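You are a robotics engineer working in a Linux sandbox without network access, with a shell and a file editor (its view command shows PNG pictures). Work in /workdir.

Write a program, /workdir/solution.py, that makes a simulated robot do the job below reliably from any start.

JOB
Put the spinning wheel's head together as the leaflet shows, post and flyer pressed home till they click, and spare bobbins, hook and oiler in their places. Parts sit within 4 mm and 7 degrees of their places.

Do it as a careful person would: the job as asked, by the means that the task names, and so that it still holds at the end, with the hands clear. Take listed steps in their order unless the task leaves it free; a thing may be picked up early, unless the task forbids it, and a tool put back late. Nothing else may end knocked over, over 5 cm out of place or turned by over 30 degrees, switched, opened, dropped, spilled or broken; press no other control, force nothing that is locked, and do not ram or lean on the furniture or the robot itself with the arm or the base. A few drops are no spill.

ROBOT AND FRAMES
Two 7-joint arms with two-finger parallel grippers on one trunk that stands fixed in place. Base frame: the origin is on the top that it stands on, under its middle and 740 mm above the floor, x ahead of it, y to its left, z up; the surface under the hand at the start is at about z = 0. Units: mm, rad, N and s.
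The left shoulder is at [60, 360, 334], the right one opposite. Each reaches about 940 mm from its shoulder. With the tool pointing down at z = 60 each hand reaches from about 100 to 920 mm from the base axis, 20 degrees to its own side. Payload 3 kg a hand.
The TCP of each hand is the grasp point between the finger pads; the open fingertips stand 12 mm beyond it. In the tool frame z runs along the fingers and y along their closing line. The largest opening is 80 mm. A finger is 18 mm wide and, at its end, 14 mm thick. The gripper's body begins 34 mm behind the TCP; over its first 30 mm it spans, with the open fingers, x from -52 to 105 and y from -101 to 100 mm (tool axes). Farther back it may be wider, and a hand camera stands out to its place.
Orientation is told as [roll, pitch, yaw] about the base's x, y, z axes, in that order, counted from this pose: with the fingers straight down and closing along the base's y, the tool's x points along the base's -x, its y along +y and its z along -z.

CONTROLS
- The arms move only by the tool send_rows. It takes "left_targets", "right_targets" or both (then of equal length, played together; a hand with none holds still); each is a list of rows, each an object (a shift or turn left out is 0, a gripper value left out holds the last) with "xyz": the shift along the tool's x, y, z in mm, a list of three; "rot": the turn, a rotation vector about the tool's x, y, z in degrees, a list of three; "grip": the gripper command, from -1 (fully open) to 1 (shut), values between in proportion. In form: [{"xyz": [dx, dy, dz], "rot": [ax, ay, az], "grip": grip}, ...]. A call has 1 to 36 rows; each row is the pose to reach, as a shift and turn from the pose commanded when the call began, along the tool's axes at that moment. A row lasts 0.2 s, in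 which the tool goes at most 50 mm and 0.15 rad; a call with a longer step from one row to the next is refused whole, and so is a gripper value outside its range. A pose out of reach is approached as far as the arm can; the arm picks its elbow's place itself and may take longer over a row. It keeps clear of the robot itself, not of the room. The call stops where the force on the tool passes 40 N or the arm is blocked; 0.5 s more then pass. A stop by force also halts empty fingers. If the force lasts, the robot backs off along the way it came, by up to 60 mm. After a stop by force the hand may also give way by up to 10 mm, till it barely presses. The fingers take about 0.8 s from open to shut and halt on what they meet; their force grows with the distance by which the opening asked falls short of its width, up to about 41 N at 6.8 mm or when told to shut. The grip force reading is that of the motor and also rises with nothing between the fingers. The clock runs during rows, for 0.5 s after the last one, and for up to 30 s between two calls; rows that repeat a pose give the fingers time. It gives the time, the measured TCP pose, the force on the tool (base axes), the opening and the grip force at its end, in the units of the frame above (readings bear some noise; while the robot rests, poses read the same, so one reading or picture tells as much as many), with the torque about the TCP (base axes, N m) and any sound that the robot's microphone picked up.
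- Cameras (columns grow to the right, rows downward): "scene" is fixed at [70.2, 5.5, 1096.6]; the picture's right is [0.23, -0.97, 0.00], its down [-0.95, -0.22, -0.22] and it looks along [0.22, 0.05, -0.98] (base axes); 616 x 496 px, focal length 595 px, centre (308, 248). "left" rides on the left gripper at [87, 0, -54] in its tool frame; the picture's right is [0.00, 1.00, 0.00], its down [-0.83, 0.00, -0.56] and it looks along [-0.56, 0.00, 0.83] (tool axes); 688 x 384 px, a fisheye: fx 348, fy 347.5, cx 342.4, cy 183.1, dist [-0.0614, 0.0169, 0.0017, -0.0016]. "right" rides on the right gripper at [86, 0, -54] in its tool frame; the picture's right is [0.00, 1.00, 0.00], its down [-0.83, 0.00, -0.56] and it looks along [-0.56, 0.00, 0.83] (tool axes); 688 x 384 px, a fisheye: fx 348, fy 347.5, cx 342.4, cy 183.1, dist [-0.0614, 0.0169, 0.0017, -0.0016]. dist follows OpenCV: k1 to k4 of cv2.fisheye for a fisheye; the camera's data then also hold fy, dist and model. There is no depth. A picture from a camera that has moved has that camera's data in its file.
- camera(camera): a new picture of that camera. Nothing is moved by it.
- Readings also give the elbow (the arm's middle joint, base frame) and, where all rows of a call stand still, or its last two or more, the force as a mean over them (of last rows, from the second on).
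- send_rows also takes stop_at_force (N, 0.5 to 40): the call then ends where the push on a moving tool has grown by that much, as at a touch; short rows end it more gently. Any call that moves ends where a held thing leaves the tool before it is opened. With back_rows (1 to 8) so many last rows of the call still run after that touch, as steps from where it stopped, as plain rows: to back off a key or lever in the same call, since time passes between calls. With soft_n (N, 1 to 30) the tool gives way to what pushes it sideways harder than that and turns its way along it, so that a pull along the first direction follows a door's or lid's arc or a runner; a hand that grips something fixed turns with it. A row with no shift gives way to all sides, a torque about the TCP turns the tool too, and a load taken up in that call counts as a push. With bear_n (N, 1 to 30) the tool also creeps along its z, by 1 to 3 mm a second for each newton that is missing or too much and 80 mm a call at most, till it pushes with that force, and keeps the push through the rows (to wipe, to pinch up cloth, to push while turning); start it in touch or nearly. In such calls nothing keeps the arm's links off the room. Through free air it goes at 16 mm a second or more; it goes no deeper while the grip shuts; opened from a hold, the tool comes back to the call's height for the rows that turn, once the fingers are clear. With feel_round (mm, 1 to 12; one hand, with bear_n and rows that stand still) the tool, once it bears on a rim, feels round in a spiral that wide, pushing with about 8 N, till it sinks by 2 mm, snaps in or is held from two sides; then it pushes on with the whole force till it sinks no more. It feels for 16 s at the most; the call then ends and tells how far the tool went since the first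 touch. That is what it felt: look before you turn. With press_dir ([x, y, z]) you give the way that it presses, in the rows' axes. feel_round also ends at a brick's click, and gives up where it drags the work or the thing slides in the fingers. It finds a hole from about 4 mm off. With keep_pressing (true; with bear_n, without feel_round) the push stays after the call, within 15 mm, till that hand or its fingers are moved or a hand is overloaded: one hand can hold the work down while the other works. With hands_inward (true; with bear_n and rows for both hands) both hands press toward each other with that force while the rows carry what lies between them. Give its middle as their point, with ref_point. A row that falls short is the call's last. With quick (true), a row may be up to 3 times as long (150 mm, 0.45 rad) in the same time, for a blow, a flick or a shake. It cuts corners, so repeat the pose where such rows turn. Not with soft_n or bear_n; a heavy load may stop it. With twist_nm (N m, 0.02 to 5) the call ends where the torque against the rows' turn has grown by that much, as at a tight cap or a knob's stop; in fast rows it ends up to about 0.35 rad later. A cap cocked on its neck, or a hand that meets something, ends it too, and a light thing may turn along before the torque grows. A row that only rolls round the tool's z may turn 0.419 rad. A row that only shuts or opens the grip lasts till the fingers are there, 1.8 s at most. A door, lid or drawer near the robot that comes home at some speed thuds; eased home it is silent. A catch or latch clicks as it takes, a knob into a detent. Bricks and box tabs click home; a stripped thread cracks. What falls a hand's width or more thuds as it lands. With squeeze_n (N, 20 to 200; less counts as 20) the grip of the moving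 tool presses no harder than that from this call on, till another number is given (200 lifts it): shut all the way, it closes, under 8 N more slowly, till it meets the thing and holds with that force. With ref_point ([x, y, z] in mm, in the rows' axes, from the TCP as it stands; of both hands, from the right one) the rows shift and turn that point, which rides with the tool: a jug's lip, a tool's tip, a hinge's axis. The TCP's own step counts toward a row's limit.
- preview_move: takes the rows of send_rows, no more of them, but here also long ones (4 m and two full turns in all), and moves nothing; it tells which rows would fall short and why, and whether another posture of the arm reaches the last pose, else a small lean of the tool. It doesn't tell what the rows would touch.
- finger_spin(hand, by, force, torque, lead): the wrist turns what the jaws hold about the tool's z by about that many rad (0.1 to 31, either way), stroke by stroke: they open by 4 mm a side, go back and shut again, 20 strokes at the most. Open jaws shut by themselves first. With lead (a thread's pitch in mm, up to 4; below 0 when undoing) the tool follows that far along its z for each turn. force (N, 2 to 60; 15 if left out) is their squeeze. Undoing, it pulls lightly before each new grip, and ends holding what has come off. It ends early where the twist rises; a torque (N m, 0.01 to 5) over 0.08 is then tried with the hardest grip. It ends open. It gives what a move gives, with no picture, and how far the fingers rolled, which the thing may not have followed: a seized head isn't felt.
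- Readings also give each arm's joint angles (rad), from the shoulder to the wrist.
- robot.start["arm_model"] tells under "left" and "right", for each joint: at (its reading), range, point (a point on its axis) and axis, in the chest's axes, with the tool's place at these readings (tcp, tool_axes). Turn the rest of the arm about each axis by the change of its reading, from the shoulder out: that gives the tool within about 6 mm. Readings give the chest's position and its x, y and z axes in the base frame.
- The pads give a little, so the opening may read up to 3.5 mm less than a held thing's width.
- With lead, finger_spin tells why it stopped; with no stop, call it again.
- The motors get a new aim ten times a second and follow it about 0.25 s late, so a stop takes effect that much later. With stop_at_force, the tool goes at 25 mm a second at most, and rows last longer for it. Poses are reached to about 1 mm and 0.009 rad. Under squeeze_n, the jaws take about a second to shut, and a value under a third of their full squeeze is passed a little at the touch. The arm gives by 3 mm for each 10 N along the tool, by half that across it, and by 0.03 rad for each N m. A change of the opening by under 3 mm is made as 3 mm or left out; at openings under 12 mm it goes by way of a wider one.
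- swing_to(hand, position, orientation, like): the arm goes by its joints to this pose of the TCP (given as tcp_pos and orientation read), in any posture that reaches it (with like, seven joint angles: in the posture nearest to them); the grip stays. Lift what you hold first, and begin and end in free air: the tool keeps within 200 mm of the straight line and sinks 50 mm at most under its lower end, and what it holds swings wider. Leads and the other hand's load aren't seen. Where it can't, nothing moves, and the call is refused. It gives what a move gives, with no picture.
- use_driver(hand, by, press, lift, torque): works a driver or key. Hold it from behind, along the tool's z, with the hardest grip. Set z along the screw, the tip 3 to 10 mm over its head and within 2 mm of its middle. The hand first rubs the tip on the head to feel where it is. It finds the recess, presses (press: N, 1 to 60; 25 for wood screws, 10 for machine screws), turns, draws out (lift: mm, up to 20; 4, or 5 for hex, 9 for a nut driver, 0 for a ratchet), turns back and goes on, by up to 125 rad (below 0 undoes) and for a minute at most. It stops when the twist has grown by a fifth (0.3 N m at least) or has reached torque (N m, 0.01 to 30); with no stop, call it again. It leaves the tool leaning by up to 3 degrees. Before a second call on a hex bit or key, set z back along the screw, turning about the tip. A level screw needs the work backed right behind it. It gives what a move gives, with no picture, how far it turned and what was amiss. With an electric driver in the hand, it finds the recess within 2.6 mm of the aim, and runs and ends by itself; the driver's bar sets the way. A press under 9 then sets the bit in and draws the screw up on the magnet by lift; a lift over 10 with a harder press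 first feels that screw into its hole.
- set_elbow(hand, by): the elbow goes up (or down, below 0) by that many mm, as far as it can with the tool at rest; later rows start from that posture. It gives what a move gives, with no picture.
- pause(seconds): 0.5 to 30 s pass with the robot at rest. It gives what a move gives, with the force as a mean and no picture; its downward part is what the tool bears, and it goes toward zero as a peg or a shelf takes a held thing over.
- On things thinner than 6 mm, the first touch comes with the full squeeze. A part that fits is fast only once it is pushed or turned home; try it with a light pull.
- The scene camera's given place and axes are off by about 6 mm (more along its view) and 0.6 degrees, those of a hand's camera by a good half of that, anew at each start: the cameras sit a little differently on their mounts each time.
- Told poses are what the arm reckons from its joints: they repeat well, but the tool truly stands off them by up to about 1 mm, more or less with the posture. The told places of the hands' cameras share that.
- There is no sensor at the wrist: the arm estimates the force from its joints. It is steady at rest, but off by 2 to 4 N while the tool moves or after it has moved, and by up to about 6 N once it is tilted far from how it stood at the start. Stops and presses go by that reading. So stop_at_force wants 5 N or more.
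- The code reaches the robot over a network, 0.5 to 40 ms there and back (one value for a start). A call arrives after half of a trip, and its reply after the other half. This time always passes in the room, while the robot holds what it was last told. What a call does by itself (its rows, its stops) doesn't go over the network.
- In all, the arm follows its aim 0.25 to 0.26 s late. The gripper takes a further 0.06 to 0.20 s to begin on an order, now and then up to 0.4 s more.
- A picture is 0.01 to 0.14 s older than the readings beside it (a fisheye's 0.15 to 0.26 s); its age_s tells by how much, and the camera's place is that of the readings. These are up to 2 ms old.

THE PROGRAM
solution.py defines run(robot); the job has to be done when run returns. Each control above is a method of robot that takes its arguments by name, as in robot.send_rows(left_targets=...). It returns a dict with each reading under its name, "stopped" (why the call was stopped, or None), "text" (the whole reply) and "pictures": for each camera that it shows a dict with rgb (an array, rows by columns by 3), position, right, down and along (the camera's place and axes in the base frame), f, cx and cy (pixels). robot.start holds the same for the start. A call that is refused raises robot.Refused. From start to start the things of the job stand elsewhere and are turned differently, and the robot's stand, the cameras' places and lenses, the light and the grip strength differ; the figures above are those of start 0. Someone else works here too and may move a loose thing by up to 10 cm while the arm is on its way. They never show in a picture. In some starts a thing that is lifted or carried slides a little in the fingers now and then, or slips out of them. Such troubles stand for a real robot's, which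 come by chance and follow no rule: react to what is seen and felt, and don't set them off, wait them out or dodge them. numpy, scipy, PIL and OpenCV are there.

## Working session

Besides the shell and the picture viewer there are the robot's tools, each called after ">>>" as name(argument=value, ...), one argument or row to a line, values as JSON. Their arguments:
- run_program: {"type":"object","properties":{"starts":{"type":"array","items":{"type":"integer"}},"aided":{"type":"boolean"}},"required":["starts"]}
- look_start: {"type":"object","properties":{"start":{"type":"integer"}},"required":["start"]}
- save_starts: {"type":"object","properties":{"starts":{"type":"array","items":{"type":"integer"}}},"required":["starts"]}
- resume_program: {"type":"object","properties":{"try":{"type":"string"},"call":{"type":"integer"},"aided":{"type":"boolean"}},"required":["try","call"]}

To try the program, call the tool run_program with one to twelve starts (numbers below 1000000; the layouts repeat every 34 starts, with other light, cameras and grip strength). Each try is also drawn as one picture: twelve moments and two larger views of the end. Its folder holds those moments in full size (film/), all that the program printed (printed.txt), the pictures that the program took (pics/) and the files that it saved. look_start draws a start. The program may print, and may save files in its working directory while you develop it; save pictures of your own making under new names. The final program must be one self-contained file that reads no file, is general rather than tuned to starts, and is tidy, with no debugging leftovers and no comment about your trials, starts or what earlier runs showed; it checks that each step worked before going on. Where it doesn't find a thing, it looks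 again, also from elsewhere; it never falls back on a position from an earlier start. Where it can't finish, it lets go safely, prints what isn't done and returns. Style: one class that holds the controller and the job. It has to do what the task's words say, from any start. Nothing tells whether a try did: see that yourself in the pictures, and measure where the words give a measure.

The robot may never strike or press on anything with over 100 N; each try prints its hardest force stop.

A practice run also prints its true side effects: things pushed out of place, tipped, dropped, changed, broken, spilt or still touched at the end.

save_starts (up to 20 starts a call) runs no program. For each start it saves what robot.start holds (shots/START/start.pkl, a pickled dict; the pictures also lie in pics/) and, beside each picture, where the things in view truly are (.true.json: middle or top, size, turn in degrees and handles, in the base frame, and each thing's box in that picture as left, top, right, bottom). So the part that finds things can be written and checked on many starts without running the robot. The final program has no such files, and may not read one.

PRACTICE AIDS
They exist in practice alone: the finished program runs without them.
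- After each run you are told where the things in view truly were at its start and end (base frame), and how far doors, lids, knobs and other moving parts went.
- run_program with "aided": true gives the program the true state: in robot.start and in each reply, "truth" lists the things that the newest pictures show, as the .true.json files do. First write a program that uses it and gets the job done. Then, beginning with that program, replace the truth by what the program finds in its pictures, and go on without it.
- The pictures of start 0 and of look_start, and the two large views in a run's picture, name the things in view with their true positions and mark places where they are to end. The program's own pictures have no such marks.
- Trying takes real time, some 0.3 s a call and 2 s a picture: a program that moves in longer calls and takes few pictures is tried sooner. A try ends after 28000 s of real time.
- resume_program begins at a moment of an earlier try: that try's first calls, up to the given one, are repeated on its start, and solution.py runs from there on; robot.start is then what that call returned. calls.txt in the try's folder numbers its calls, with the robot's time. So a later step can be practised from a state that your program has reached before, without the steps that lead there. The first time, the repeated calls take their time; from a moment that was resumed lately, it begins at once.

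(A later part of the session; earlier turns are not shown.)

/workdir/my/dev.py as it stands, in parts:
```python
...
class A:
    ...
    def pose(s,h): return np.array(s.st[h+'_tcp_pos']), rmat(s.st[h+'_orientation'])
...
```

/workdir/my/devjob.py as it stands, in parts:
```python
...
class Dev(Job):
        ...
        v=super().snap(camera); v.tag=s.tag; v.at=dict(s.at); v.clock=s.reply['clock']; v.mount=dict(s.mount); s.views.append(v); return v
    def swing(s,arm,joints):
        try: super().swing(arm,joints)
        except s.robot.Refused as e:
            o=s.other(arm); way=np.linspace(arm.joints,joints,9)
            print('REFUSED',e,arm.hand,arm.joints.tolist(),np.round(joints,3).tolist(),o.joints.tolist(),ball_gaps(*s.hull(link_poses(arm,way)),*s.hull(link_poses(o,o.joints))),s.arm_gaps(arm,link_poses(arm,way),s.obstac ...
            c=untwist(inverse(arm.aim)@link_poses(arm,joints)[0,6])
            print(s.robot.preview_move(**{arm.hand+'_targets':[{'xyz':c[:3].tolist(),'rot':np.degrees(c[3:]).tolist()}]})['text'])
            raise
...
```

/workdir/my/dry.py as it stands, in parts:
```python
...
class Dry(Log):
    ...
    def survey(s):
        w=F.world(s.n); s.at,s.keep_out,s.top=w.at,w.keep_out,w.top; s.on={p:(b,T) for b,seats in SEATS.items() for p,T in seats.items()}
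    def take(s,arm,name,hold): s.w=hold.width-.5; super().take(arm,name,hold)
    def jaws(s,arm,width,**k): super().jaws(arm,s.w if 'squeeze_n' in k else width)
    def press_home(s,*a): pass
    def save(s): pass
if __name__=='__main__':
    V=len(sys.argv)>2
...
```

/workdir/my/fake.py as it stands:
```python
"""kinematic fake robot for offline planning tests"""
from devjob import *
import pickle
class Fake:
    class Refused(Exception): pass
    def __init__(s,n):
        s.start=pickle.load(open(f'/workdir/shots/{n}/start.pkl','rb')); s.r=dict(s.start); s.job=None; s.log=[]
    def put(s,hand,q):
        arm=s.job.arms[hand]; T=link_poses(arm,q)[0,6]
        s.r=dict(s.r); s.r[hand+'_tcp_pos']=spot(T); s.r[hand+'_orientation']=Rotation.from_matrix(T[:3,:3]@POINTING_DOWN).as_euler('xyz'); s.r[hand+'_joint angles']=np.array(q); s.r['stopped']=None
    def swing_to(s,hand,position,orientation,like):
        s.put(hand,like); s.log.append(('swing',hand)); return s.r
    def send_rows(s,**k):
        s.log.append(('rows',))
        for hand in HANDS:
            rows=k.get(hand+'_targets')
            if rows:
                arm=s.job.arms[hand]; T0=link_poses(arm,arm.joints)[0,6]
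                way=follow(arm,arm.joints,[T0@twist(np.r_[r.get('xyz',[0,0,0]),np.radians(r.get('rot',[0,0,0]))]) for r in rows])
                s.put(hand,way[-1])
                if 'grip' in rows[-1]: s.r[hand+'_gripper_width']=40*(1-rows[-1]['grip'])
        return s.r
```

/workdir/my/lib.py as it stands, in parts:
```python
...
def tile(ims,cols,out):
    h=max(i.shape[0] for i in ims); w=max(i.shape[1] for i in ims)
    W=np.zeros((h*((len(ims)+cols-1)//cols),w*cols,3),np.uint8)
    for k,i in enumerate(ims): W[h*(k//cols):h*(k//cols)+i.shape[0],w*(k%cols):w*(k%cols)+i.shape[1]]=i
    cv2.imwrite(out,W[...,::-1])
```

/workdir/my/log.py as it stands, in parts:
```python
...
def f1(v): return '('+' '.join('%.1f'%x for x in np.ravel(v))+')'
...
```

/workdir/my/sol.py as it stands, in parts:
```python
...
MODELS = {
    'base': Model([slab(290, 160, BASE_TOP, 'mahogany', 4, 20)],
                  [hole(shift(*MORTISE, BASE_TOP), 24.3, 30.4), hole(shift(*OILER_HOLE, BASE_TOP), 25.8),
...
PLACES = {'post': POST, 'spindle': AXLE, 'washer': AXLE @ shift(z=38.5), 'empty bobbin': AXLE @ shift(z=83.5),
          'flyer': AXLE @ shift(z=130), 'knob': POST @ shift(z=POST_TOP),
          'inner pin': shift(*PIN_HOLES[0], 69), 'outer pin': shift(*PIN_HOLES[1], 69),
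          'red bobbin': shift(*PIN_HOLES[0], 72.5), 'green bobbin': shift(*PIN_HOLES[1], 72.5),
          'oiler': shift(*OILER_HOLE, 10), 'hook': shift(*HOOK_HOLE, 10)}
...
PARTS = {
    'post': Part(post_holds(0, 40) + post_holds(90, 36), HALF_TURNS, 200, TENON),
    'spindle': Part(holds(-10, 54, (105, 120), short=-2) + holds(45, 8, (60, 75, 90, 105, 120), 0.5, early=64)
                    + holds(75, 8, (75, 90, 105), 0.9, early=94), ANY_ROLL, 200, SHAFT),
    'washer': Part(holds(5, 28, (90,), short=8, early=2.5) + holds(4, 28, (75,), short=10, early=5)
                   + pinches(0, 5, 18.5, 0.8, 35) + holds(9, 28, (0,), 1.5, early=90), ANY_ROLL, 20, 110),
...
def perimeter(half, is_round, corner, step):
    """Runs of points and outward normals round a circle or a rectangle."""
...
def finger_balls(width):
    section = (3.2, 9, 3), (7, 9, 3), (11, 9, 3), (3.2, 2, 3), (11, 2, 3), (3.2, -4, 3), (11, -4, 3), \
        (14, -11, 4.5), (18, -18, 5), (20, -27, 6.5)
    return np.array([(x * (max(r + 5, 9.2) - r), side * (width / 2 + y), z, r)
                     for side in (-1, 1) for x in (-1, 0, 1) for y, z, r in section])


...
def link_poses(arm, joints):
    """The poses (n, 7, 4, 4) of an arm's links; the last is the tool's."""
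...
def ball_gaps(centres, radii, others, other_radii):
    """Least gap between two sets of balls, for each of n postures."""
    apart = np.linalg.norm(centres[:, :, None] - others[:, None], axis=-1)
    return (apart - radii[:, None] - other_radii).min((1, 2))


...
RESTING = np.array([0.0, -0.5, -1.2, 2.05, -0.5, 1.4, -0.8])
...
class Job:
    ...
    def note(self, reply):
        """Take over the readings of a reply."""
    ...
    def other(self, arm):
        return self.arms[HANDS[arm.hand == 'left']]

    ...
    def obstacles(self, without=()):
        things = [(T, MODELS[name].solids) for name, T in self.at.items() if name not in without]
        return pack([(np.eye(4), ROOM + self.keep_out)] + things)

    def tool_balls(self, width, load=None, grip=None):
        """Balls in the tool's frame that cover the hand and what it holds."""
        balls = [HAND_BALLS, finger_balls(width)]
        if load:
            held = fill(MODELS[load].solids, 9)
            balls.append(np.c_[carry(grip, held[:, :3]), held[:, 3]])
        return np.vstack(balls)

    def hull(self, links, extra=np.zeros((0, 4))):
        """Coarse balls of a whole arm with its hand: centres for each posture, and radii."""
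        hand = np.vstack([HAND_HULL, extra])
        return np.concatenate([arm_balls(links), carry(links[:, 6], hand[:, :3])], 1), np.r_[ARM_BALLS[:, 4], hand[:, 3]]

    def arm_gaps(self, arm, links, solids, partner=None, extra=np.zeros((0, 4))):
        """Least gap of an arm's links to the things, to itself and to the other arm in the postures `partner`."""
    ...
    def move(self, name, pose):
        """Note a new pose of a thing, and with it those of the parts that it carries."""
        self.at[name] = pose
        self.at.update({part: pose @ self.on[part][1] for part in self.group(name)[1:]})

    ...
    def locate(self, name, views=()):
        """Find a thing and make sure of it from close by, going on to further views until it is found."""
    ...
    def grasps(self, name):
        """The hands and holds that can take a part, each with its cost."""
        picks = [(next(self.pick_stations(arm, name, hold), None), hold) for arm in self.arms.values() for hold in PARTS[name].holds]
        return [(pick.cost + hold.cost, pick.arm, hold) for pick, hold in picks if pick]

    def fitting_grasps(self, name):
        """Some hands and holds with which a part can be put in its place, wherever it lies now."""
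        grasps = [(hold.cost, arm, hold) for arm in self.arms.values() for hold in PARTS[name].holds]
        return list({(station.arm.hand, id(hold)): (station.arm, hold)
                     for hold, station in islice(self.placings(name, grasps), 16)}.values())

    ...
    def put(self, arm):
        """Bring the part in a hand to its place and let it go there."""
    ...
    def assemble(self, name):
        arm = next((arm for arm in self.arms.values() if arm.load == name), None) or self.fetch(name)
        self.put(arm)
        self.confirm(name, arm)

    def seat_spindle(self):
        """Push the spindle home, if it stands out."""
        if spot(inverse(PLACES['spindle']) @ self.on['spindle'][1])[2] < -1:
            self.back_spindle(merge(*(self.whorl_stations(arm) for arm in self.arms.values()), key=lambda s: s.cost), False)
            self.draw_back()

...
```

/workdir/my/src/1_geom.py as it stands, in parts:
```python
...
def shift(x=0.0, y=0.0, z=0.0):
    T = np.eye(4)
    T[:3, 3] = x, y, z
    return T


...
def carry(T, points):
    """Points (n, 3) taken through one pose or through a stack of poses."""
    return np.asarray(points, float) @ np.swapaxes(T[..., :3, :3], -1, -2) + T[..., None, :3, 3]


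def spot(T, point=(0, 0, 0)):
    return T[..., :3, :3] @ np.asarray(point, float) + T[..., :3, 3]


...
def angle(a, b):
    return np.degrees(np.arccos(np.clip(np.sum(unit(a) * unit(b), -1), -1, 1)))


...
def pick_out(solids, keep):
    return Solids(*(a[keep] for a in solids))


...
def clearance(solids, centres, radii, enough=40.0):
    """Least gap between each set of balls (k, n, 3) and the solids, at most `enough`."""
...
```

View /workdir/my/v.png

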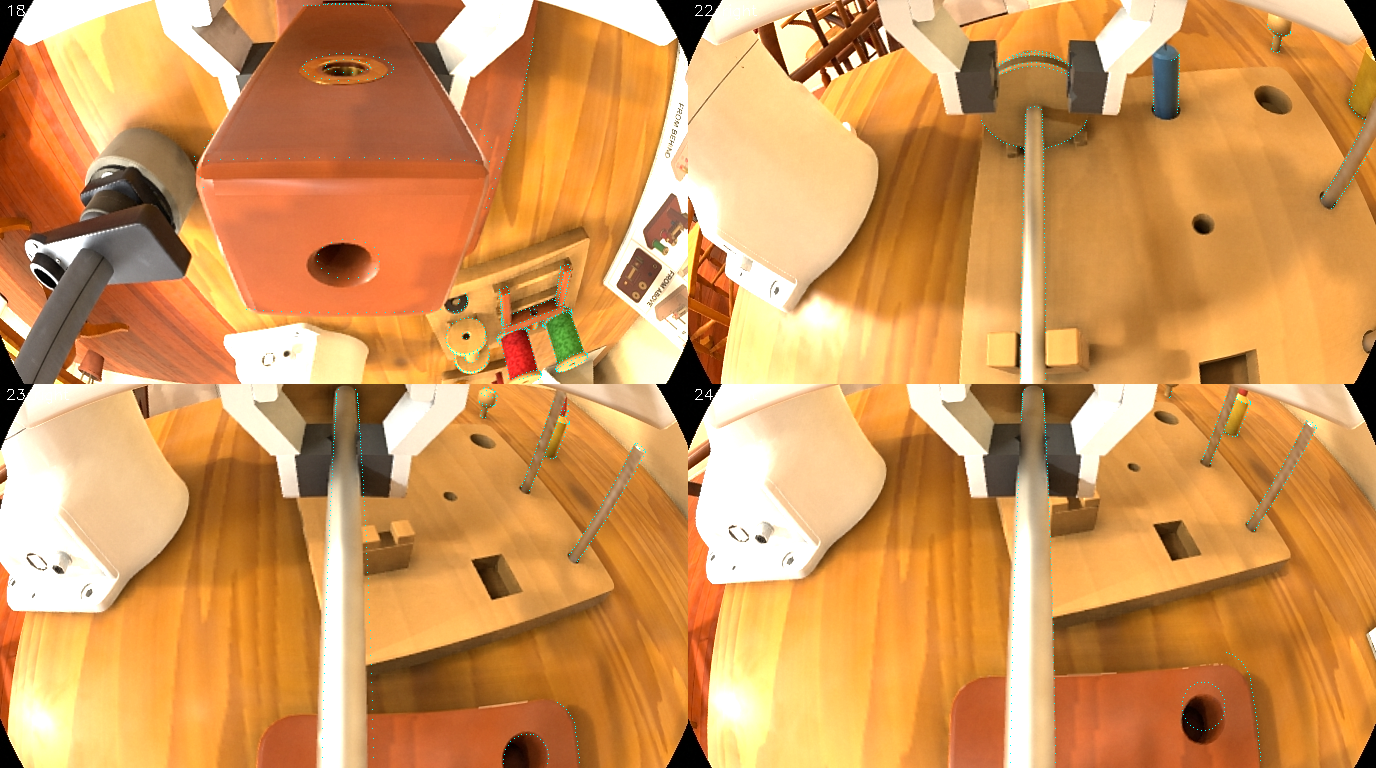

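```bash
cd /workdir/my; python3 - <<'P'
s=open('devjob.py').read()
i=s.index('    def swing(s,arm,joints):'); k=s.index('    def save(s):')
s=s[:i]+'''    def swing(s,arm,joints,halvings=2):
        if halvings==1 and not getattr(s,'told',None) is s.goal:
            s.told=s.goal; o=s.other(arm); way=np.linspace(arm.joints,s.goal,7)
            print('REFUSED',arm.hand,arm.joints.tolist(),np.round(s.goal,3).tolist(),o.joints.tolist(),ball_gaps(*s.hull(link_poses(arm,way)),*s.hull(link_poses(o,o.joints))).round(),s.arm_gaps(arm,link_poses(arm,way),s.obstacles()).round())
        if halvings==2: s.goal=joints
        if halvings==0: print('  refused half')
        super().swing(arm,joints,halvings)
'''+s[k:]
open('devjob.py','w').write(s)
s=open('dry.py').read()
s=s.replace('''    def take(s,arm,name,hold): s.w''','''    def locate(s,name,views=()): s.at[name]=shift(300,560,18)
    def skip_to(s,name):
        s.survey(); s.first_base=s.at['base']
        for a in s.arms.values(): s.robot.r.put(a.hand,RESTING)
        s.note(s.robot.r.r)
        for n in list(PARTS)[:list(PARTS).index(name)]: s.on[n]='base',PLACES[n]
        s.move('base',s.at['base'])
    def take(s,arm,name,hold): s.w''')
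open('dry.py','w').write(s)
P
cat > g1.py <<'P'
import dry; from dry import *
dry.V=True
class D(Dry):
    def reach(s,stations,*a,**k):
        st=list(islice(stations,4)); print('      reach',len(st),[(x.arm.hand,round(x.cost,1)) for x in st]); return super().reach(iter(st),*a,**k)
    def route(s,arm,goal,partner):
        t=time.process_time(); r=super().route(arm,goal,partner)
        if r is None: print('      NO ROUTE',arm.hand,arm.joints.round(2),goal.round(2),'%.1f'%(time.process_time()-t),s.arm_gaps(arm,link_poses(arm,[arm.joints,goal]),s.obstacles(),partner).round())
        return r
    def fit(s,items,views,*a,**k):
        for i in items: i.support,i.count=.8,200
for a in sys.argv[1:]:
    n,name=a.split(':'); name=[p for p in PARTS if p.startswith(name)][0]; j=D(int(n)); j.skip_to(name); b=j.at['base']
    print('==',n,name,'base',f1(spot(b)),round(np.degrees(np.arctan2(b[1,0],b[0,0]))),'part',f1(spot(j.at[name])),f1(j.at[name][:3,2]))
    try:
        j.assemble(name)
        if name=='spindle': j.seat_spindle()
    except Setback as e: print('FAIL',e)
P
export OMP_NUM_THREADS=1 OPENBLAS_NUM_THREADS=1; (python3 g1.py 9:sp 14:sp 25:sp 29:sp 33:sp > o1.txt 2>&1 &  python3 g1.py 5:em 6:fl 11:fl 26:fl 32:em > o2.txt 2>&1; wait); cat o1.txt o2.txt | grep -v 'took\|enter\|let go\|in_place' | cut -c1-200
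```

```text
== 9 spindle base (302.0 -226.0 0.0) -2 part (173.4 171.3 47.0) (0.6 -0.8 0.0)
   4 0 TAKE spindle right hold 16 (0.0 0.0 75.0) (-1.0 0.0 -0.0) 8 94
      reach 3 [('right', np.float64(0.6)), ('right', np.float64(0.6)), ('right', np.float64(1.1))]
   4 10 PUT right
      reach 2 [('right', np.float64(2.0)), ('right', np.float64(2.5))]
   4 20 BACK_SPINDLE
      reach 0 []
FAIL there is no clear way there
== 14 spindle base (265.0 -90.0 0.0) -22 part (263.5 305.3 47.0) (0.0 -1.0 0.0)
  10 0 TAKE spindle right hold 18 (0.0 0.0 75.0) (-1.0 0.0 0.3) 8 94
      reach 2 [('right', np.float64(0.8)), ('right', np.float64(1.7))]
  10 9 PUT right
      reach 1 [('right', np.float64(2.0))]
  11 21 BACK_SPINDLE
      reach 0 []
FAIL there is no clear way there
== 25 spindle base (255.0 -109.0 0.0) 8 part (279.3 305.5 47.0) (-0.0 -1.0 0.0)
  14 0 TAKE spindle left hold 18 (0.0 0.0 75.0) (-1.0 0.0 0.3) 8 94
      reach 1 [('left', np.float64(2.4))]
  14 10 PUT left
      reach 2 [('left', np.float64(0.7)), ('left', np.float64(1.5))]
      NO ROUTE left [-0.41  0.16  0.48  2.79 -2.38 -0.27 -2.27] [ 1.11  0.29  0.38  2.35 -0.99  0.46 -0.61] 3.0 [40. 17.]
      NO ROUTE left [-0.41  0.16  0.48  2.79 -2.38 -0.27 -2.27] [ 0.86  0.33  0.6   2.36 -1.68  0.42  0.03] 3.0 [40.  9.]
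FAIL there is no clear way there
== 29 spindle base (217.0 -48.0 0.0) 51 part (264.5 305.3 47.0) (0.0 -1.0 0.0)
  24 0 TAKE spindle right hold 16 (0.0 0.0 75.0) (-1.0 0.0 -0.0) 8 94
      reach 2 [('right', np.float64(0.6)), ('right', np.float64(1.1))]
  24 10 PUT right
      reach 1 [('right', np.float64(3.1))]
  24 22 BACK_SPINDLE
      reach 0 []
FAIL there is no clear way there
== 33 spindle base (227.0 53.0 0.0) -35 part (276.4 393.9 47.0) (0.0 -1.0 0.0)
  27 0 TAKE spindle right hold 16 (0.0 0.0 75.0) (-1.0 0.0 -0.0) 8 94
      reach 2 [('right', np.float64(0.8)), ('right', np.float64(1.1))]
  29 9 PUT right
      reach 2 [('right', np.float64(1.6)), ('right', np.float64(2.1))]
      NO ROUTE right [ 0.93  0.9   0.38  1.38 -0.07  1.01 -0.38] [ 0.4   1.36  1.27  1.71 -0.49  1.8  -0.53] 2.3 [39. 13.]
      NO ROUTE right [ 0.93  0.9   0.38  1.38 -0.07  1.01 -0.38] [ 0.49  1.44  1.2   1.53 -0.32  1.98 -0.54] 2.7 [39. 13.]
FAIL there is no clear way there
== 5 empty bobbin base (281.0 -82.0 0.0) 179 part (270.1 -491.2 45.7) (-0.0 -1.0 0.0)
  12 0 TAKE empty bobbin right hold 0 (0.0 0.0 0.0) (-1.0 0.0 -0.0) 20.6 0.0
      reach 4 [('right', np.float64(2.2)), ('right', np.float64(2.2)), ('right', np.float64(3.4)), ('right', np.float64(3.5))]
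  12 9 PUT right
      reach 4 [('right', np.float64(0.7)), ('right', np.float64(1.0)), ('right', np.float64(0.6)), ('right', np.float64(1.3))]
      NO ROUTE right [ 0.22  0.22 -0.94  2.69 -2.61 -0.36  0.4 ] [ 0.75  0.07  0.57  2.58 -0.17  1.03  1.48] 3.4 [40. 25.]
      NO ROUTE right [ 0.22  0.22 -0.94  2.69 -2.61 -0.36  0.4 ] [ 0.81  0.26  0.54  2.39 -0.25  1.33  1.57] 3.1 [40. 23.]
      NO ROUTE right [ 0.22  0.22 -0.94  2.69 -2.61 -0.36  0.4 ] [ 0.84 -0.09  0.48  2.76 -0.03  0.71  1.35] 3.4 [40. 29.]
      NO ROUTE right [ 0.22  0.22 -0.94  2.69 -2.61 -0.36  0.4 ] [ 0.78 -0.2   0.58  2.93  0.28  0.39  1.1 ] 3.3 [40. 34.]
FAIL there is no clear way there
== 6 flyer base (309.0 448.0 0.0) 109 part (363.7 122.2 38.0) (-0.3 -1.0 0.0)
  27 0 TAKE flyer left hold 2 (2.9 -0.8 31.5) (-1.0 0.3 -0.0) 16 0.0
      reach 1 [('left', np.float64(1.9))]
  27 8 PUT left
      reach 1 [('left', np.float64(2.5))]
      NO ROUTE left [ 1.14  0.2  -0.41  2.55  0.32  0.66  1.76] [ 0.28  0.12 -1.3   2.7  -2.18 -0.34 -0.  ] 3.8 [40. 40.]
FAIL there is no clear way there
== 11 flyer base (302.0 131.0 0.0) 22 part (273.2 -146.5 38.0) (-0.4 -0.9 0.0)
  32 0 TAKE flyer left hold 12 (3.9 0.0 32.3) (-1.0 0.0 0.2) 16 0.0
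      reach 1 [('left', np.float64(1.6))]
  34 10 PUT left
      reach 1 [('left', np.float64(1.0))]
  35 12 BACK_SPINDLE
      reach 4 [('right', np.float64(0.7)), ('right', np.float64(0.9)), ('right', np.float64(1.0)), ('right', np.float64(1.2))]
== 26 flyer base (297.0 338.0 0.0) 176 part (262.6 96.0 38.0) (0.6 -0.8 0.0)
  36 0 BETTER_BASE flyer
  38 0 SLIDE_BASE (337.0 338.0 0.0)
Traceback (most recent call last):
  File "/workdir/my/g1.py", line 16, in <module>
    j.assemble(name)
    ~~~~~~~~~~^^^^^^
  File "/workdir/my/sol.py", line 1719, in assemble
    arm = next((arm for arm in self.arms.values() if arm.load == name), None) or self.fetch(name)
                                                                                 ~~~~~~~~~~^^^^^^
  File "/workdir/my/sol.py", line 1601, in fetch
    self.slide_base(self.better_base(name))
    ~~~~~~~~~~~~~~~^^^^^^^^^^^^^^^^^^^^^^^^
  File "/workdir/my/log.py", line 57, in f
    try: return getattr(super(Log,s),name)(*a,**k)
                ~~~~~~~~~~~~~~~~~~~~~~~~~~^^^^^^^^
  File "/workdir/my/sol.py", line 1575, in slide_base
    self.jaws(arm, 0, squeeze_n=200)
    ~~~~~~~~~^^^^^^^^^^^^^^^^^^^^^^^
  File "/workdir/my/dry.py", line 24, in jaws
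    def jaws(s,arm,width,**k): super().jaws(arm,s.w if 'squeeze_n' in k else width)
                                                ^^^
AttributeError: 'D' object has no attribute 'w'
```

```bash
cd /workdir/my; cat > g2.py <<'P'
import dry; from dry import *
dry.V=False
class Stop(Exception): pass
class D(Dry):
    def route(s,arm,goal,partner):
        r=super().route(arm,goal,partner)
        if r is None:
            solids,balls=s.obstacles(),s.tool_balls(arm.width,arm.load,arm.grip); extra = balls[len(HAND_BALLS) + len(finger_balls(0)):][::6] + (0, 0, 0, 8)
            print(arm.low,arm.high)
            for q in np.linspace(arm.joints,goal,12):
                L=link_poses(arm,q); c=carry(L[:,6],balls[:,:3])
                t=time.process_time()
                print(q,spot(L[0,6]).round(),L[0,6,:3,2],clearance(solids,c,balls[:,3],30),s.arm_gaps(arm,L,solids,partner,extra),s.arm_gaps(arm,L,pick_out(solids,[0]),None,extra),(c[...,2]-balls[:,3]).min().round())
            Q=np.linspace(arm.joints,goal,64); L=link_poses(arm,Q); t=time.process_time(); clearance(solids,carry(L[:,6],balls[:,:3]),balls[:,3],30); t1=time.process_time(); s.arm_gaps(arm,L,solids,partner,extra); print(t1-t,time.process_time()-t1,len(balls),len(solids.centre))
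            raise Stop
        return r
for a in sys.argv[1:]:
    n,name=a.split(':'); name=[p for p in PARTS if p.startswith(name)][0]; j=D(int(n)); j.skip_to(name)
    try: j.assemble(name)
    except Stop: pass
P
export OMP_NUM_THREADS=1 OPENBLAS_NUM_THREADS=1; python3 g2.py 5:em 33:sp 6:fl
```

```text
[-2.86 -1.73 -2.86  0.1  -2.86 -0.58 -3.65] [2.86 1.73 2.86 3.   2.86 3.12 2.08]
[ 0.22  0.22 -0.94  2.69 -2.61 -0.36  0.4 ] [ 270. -491.   91.] [-0. -0. -1.] [22.28] [40.] [40.] 67.0
[ 0.27  0.21 -0.8   2.68 -2.39 -0.24  0.5 ] [ 337. -455.   82.] [ 0.13 -0.06 -0.99] [13.27] [40.] [40.] 56.0
[ 0.32  0.2  -0.66  2.67 -2.17 -0.11  0.6 ] [ 392. -411.   80.] [ 0.23 -0.11 -0.97] [14.03] [40.] [40.] 53.0
[ 0.37  0.18 -0.53  2.66 -1.95  0.02  0.7 ] [ 433. -360.   82.] [ 0.31 -0.15 -0.94] [13.7] [40.] [40.] 56.0
[ 0.42  0.17 -0.39  2.65 -1.72  0.14  0.79] [ 457. -306.   87.] [ 0.35 -0.19 -0.92] [-2.64] [40.] [40.] 59.0
[ 0.46  0.15 -0.25  2.64 -1.5   0.27  0.89] [ 464. -251.   93.] [ 0.37 -0.22 -0.9 ] [-7.48] [40.] [40.] 64.0
[ 0.51  0.14 -0.11  2.63 -1.28  0.4   0.99] [ 453. -197.   99.] [ 0.37 -0.26 -0.89] [4.21] [40.] [40.] 68.0
[ 0.56  0.13  0.02  2.62 -1.06  0.52  1.09] [ 424. -147.  104.] [ 0.33 -0.3  -0.89] [-24.65] [25.47] [40.] 73.0
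[ 0.61  0.11  0.16  2.61 -0.84  0.65  1.19] [ 378. -105.  108.] [ 0.27 -0.34 -0.9 ] [-32.11] [25.06] [40.] 77.0
[ 0.66  0.1   0.3   2.6  -0.62  0.77  1.28] [316. -71. 113.] [ 0.19 -0.38 -0.9 ] [-18.5] [36.63] [40.] 82.0
[ 0.7   0.08  0.44  2.59 -0.39  0.9   1.38] [241. -48. 118.] [ 0.1  -0.44 -0.89] [-6.47] [40.] [40.] 90.0
[ 0.75  0.07  0.57  2.58 -0.17  1.03  1.48] [156. -40. 126.] [-0.01 -0.5  -0.87] [13.52] [24.87] [24.87] 100.0
0.006394559999998606 0.009673377000000372 175 50
[-2.86 -1.73 -2.86  0.1  -2.86 -0.58 -3.65] [2.86 1.73 2.86 3.   2.86 3.12 2.08]
[ 0.93  0.9   0.38  1.38 -0.07  1.01 -0.38] [279. 319.  92.] [-0.26 -0.01 -0.97] [25.29] [39.36] [39.36] 66.0
[ 0.88  0.95  0.46  1.41 -0.11  1.08 -0.4 ] [249. 295.  65.] [-0.33 -0.11 -0.94] [2.62] [17.88] [17.88] 31.0
[ 0.83  0.99  0.54  1.44 -0.14  1.15 -0.41] [219. 271.  45.] [-0.4  -0.2  -0.89] [-1.8] [9.94] [9.94] 7.0
[ 0.78  1.03  0.62  1.47 -0.18  1.22 -0.42] [189. 248.  34.] [-0.45 -0.29 -0.84] [-20.56] [12.01] [12.01] -9.0
[ 0.73  1.07  0.7   1.5  -0.22  1.29 -0.44] [162. 227.  29.] [-0.5  -0.37 -0.79] [-22.38] [18.53] [18.53] -15.0
[ 0.69  1.11  0.78  1.53 -0.26  1.37 -0.45] [137. 206.  30.] [-0.53 -0.44 -0.73] [-13.94] [10.05] [10.05] -14.0
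[ 0.64  1.16  0.87  1.56 -0.3   1.44 -0.46] [115. 187.  38.] [-0.55 -0.5  -0.67] [-13.94] [5.22] [5.22] -14.0
[ 0.59  1.2   0.95  1.59 -0.34  1.51 -0.48] [ 97. 170.  49.] [-0.55 -0.56 -0.62] [-8.97] [8.63] [8.63] -9.0
[ 0.54  1.24  1.03  1.62 -0.38  1.58 -0.49] [ 84. 154.  65.] [-0.55 -0.61 -0.57] [-12.18] [11.63] [11.63] 1.0
[ 0.49  1.28  1.11  1.65 -0.41  1.65 -0.5 ] [ 74. 140.  83.] [-0.54 -0.65 -0.54] [-9.79] [8.29] [8.29] 16.0
[ 0.45  1.32  1.19  1.68 -0.45  1.72 -0.52] [ 70. 126. 104.] [-0.52 -0.68 -0.51] [6.29] [9.81] [9.81] 35.0
[ 0.4   1.36  1.27  1.71 -0.49  1.8  -0.53] [ 69. 114. 126.] [-0.5  -0.71 -0.5 ] [15.2] [13.24] [20.81] 56.0
0.005743982000002035 0.012816165999996798 204 47
[-2.86 -1.73 -2.86  0.1  -2.86 -0.58 -3.65] [2.86 1.73 2.86 3.   2.86 3.12 2.08]
[ 1.14  0.2  -0.41  2.55  0.32  0.66  1.76] [356.  92.  86.] [-0.25  0.07 -0.97] [10.9] [40.] [40.] 69.0
[ 1.06  0.2  -0.49  2.57  0.09  0.57  1.6 ] [416. 148.  92.] [-0.12  0.12 -0.99] [27.01] [40.] [40.] 77.0
[ 0.98  0.19 -0.57  2.58 -0.13  0.48  1.44] [463. 208. 101.] [-0.    0.18 -0.98] [30.] [40.] [40.] 86.0
[ 0.9   0.18 -0.65  2.59 -0.36  0.39  1.28] [496. 267. 110.] [ 0.1   0.22 -0.97] [-9.02] [40.] [40.] 95.0
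[ 0.83  0.17 -0.73  2.61 -0.59  0.3   1.12] [516. 325. 119.] [ 0.18  0.26 -0.95] [-19.] [40.] [40.] 103.0
[ 0.75  0.17 -0.81  2.62 -0.82  0.21  0.96] [521. 379. 126.] [ 0.25  0.28 -0.93] [-18.52] [40.] [40.] 109.0
[ 0.67  0.16 -0.9   2.63 -1.04  0.11  0.8 ] [514. 429. 131.] [ 0.29  0.28 -0.91] [-16.89] [40.] [40.] 113.0
[ 0.59  0.15 -0.98  2.64 -1.27  0.02  0.64] [494. 473. 133.] [ 0.32  0.27 -0.91] [-4.2] [40.] [40.] 114.0
[ 0.52  0.14 -1.06  2.66 -1.5  -0.07  0.48] [462. 509. 133.] [ 0.33  0.25 -0.91] [-4.04] [40.] [40.] 114.0
[ 0.44  0.14 -1.14  2.67 -1.73 -0.16  0.32] [420. 538. 132.] [ 0.32  0.21 -0.93] [-7.23] [40.] [40.] 113.0
[ 0.36  0.13 -1.22  2.68 -1.95 -0.25  0.16] [368. 558. 130.] [ 0.29  0.15 -0.95] [-5.35] [40.] [40.] 112.0
[ 0.28  0.12 -1.3   2.7  -2.18 -0.34 -0.  ] [309. 569. 129.] [ 0.25  0.08 -0.97] [7.23] [40.] [40.] 112.0
0.00792251500000063 0.009523875999999376 210 49
```

```bash
cd /workdir/my; cat > g3.py <<'P'
import dry; from dry import *
dry.V=False
def hs(name,arm,h): return '%s%d[z%d p%d%s%s]'%(arm.hand[0],[x is h for x in PARTS[name].holds].index(True),h.pose[2,3],angle(h.pose[:3,2],-Z),'y' if abs(h.pose[1,1])>.7 else 'x','' if h.early is not None else '-')
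for a in sys.argv[1:]:
    n,name=a.split(':'); name=[p for p in PARTS if p.startswith(name)][0]; j=Dry(int(n)); j.skip_to(name); b=j.at['base']
    print('==',n,name,'base',f1(spot(b)),round(np.degrees(np.arctan2(b[1,0],b[0,0]))),'part',f1(spot(j.at[name])),f1(j.at[name][:3,2]))
    print(' can',*[hs(name,a,h) for c,a,h in j.grasps(name)][:14]); print(' want',*[hs(name,a,h) for a,h in j.fitting_grasps(name)][:12])
P
export OMP_NUM_THREADS=1 OPENBLAS_NUM_THREADS=1; python3 g3.py 2:po 7:po 17:po 22:po 24:po 27:po 19:kn 32:em 13:po 15:po
cat > top.py <<'P'
"""top.py n,n : plan view of layouts"""
from dry import *
from lib import tile
def plan(j,label):
    im=np.full((290,560,3),235,np.uint8); P=lambda p:np.c_[(900-p[:,1])*.33-10,(780-p[:,0])*.33].astype(np.int32)
    C={'robot':(120,120,120),'paper':(150,200,255),'other':(255,200,200),'mahogany':(140,50,30),'beech':(200,160,90),'steel':(0,0,0),'red':(255,0,0),'green':(0,160,0),'blue':(0,0,255),'yellow':(220,200,0),'black':(0,0,0),'brass':(200,160,0)}
    for n,T,ss in [('',np.eye(4),ROOM[2:]+j.keep_out)]+[(n,T,MODELS[n].solids) for n,T in sorted(j.at.items(),key=lambda x:x[0] in PARTS)]:
        for s in ss:
            ring=np.vstack([p for p,_ in perimeter(s.half,s.round,0,s.half[:2].max()/8)]); pts=carry(T@s.pose,np.vstack([ring+s.half[2]*Z,ring-s.half[2]*Z]))
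            c=C.get(s.stuff,(0,0,0)); c=(225,205,160) if 'board' in n else (200,130,110) if n=='base' else c
            cv2.fillConvexPoly(im,cv2.convexHull(P(pts)),c)
    if 'base' in j.at:
        a=P(carry(j.at['base'],[(-110,-40,0),(110,-40,0),(-60,-40,0)])); cv2.arrowedLine(im,a[0],a[1],(0,0,0),1); cv2.circle(im,a[2],4,(0,0,0),-1)
    cv2.putText(im,str(label),(5,20),0,.7,(0,0,0),2); return im
if __name__=='__main__':
    ims=[]
    for n in map(int,sys.argv[1].split(',')):
        j=Dry(n); j.skip_to('post'); ims.append(plan(j,n))
    tile(ims,3,'v.png')
P
python3 top.py 2,7,17,22,24,27,13,15,9,14,29,21
```

```text
== 2 post base (337.0 36.0 0.0) -94 part (155.9 97.0 18.0) (-0.5 -0.9 0.0)
 can l26[z11 p90y-] l27[z6 p125y-] l28[z6 p125y-] l33[z31 p125y-] l34[z31 p125y-] l40[z56 p125y-] r26[z11 p90y-] r27[z6 p125y-] r28[z6 p125y-] r33[z31 p125y-] r34[z31 p125y-] r40[z56 p125y-]
 want r53[z110 p0x] r0[z110 p0y] r54[z110 p14x] r55[z110 p15x] r1[z110 p14y] r2[z110 p15y] r56[z110 p30x] r57[z110 p29x] r3[z110 p30y] l56[z110 p30x] l57[z110 p29x]
== 7 post base (288.0 -52.0 0.0) -111 part (362.0 419.0 18.0) (-1.0 0.1 0.0)
 can l27[z6 p125y-] l28[z6 p125y-] l31[z37 p89y-] l32[z37 p90y-] l49[z118 p89y-] l50[z118 p90y-]
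 want r1[z110 p14y] l55[z110 p15x] r53[z110 p0x] r0[z110 p0y] r2[z110 p15y] l54[z110 p14x] r55[z110 p15x] r54[z110 p14x] l56[z110 p30x] l57[z110 p29x] r3[z110 p30y] r4[z110 p29y]
== 17 post base (307.0 -151.0 0.0) -85 part (135.2 -90.0 18.0) (-0.2 -1.0 0.0)
 can l21[z62 p89y] l22[z62 p90y] l31[z37 p89y-] l32[z37 p90y-] l37[z62 p89y-] l38[z62 p90y-] r16[z85 p90y] r21[z62 p89y] r22[z62 p90y] r31[z37 p89y-] r32[z37 p90y-] r37[z62 p89y-] r38[z62 p90y-] r44[z90 p90y-]
 want l0[z110 p0y] l53[z110 p0x] l55[z110 p15x] l54[z110 p14x] l1[z110 p14y] l2[z110 p15y] l56[z110 p30x] l57[z110 p29x] l3[z110 p30y] l4[z110 p29y] r3[z110 p30y]
== 22 post base (317.0 -149.0 0.0) 91 part (176.1 -81.7 18.0) (-0.7 -0.7 0.0)
 can l27[z6 p125y-] l43[z90 p89y-] l44[z90 p90y-] r27[z6 p125y-] r43[z90 p89y-] r44[z90 p90y-] r50[z118 p90y-]
 want l53[z110 p0x] l0[z110 p0y] l2[z110 p15y] l55[z110 p15x] l54[z110 p14x] l1[z110 p14y] l57[z110 p29x] l4[z110 p29y] l56[z110 p30x] r58[z110 p45x]
== 24 post base (247.0 -37.0 0.0) -175 part (129.2 147.2 18.0) (-0.8 0.6 0.0)
 can l22[z62 p90y] l25[z12 p89y-] l26[z11 p90y-] l32[z37 p90y-] r25[z12 p89y-] r26[z11 p90y-]
 want r53[z110 p0x] r0[z110 p0y] l2[z110 p15y] r1[z110 p14y] r54[z110 p14x] l53[z110 p0x] r2[z110 p15y] l1[z110 p14y] l0[z110 p0y] l54[z110 p14x] r3[z110 p30y] r4[z110 p29y]
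== 27 post base (229.0 -91.0 0.0) 17 part (72.7 208.2 18.0) (0.1 -1.0 0.0)
 can l16[z85 p90y] l31[z37 p89y-] r16[z85 p90y] r20[z63 p75y] r44[z90 p90y-]
 want l0[z110 p0y] l53[z110 p0x] l2[z110 p15y] l1[z110 p14y] l54[z110 p14x] l55[z110 p15x] l4[z110 p29y] l3[z110 p30y] l56[z110 p30x] l57[z110 p29x] l6[z110 p45y] l5[z110 p45y]
== 19 knob base (305.0 236.0 0.0) -88 part (459.0 407.0 18.0) (0.0 0.0 1.0)
 can l0[z16 p0y] l1[z16 p14y] l2[z16 p15y]
 want r2[z16 p15y] r1[z16 p14y] r0[z16 p0y] r4[z17 p29y] r3[z17 p30y] r6[z17 p45y] r5[z17 p45y] l7[z17 p59y] l8[z17 p60y]
== 32 empty bobbin base (257.0 48.0 0.0) -162 part (220.8 -330.7 45.7) (0.5 -0.9 0.0)
 can l17[z39 p90x] l18[z39 p90x] l19[z-39 p90x] l20[z-39 p90x]
 want r0[z0 p89y] l0[z0 p89y] r3[z-8 p75y] l3[z-8 p75y] r1[z0 p90y] l1[z0 p90y]
== 13 post base (256.0 -108.0 0.0) -83 part (393.1 -68.5 18.0) (0.0 1.0 0.0)
 can
 want l0[z110 p0y] l53[z110 p0x] l1[z110 p14y] l54[z110 p14x] l55[z110 p15x] l2[z110 p15y] l3[z110 p30y] l4[z110 p29y] l56[z110 p30x] l57[z110 p29x] r3[z110 p30y] r59[z110 p45x]
== 15 post base (296.0 109.0 0.0) -178 part (225.0 302.4 18.0) (-0.6 -0.8 0.0)
 can
 want r53[z110 p0x] r0[z110 p0y] r55[z110 p15x] r2[z110 p15y] r1[z110 p14y] r54[z110 p14x] r3[z110 p30y] r4[z110 p29y] l56[z110 p30x] l3[z110 p30y] l1[z110 p14y] l2[z110 p15y]
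```

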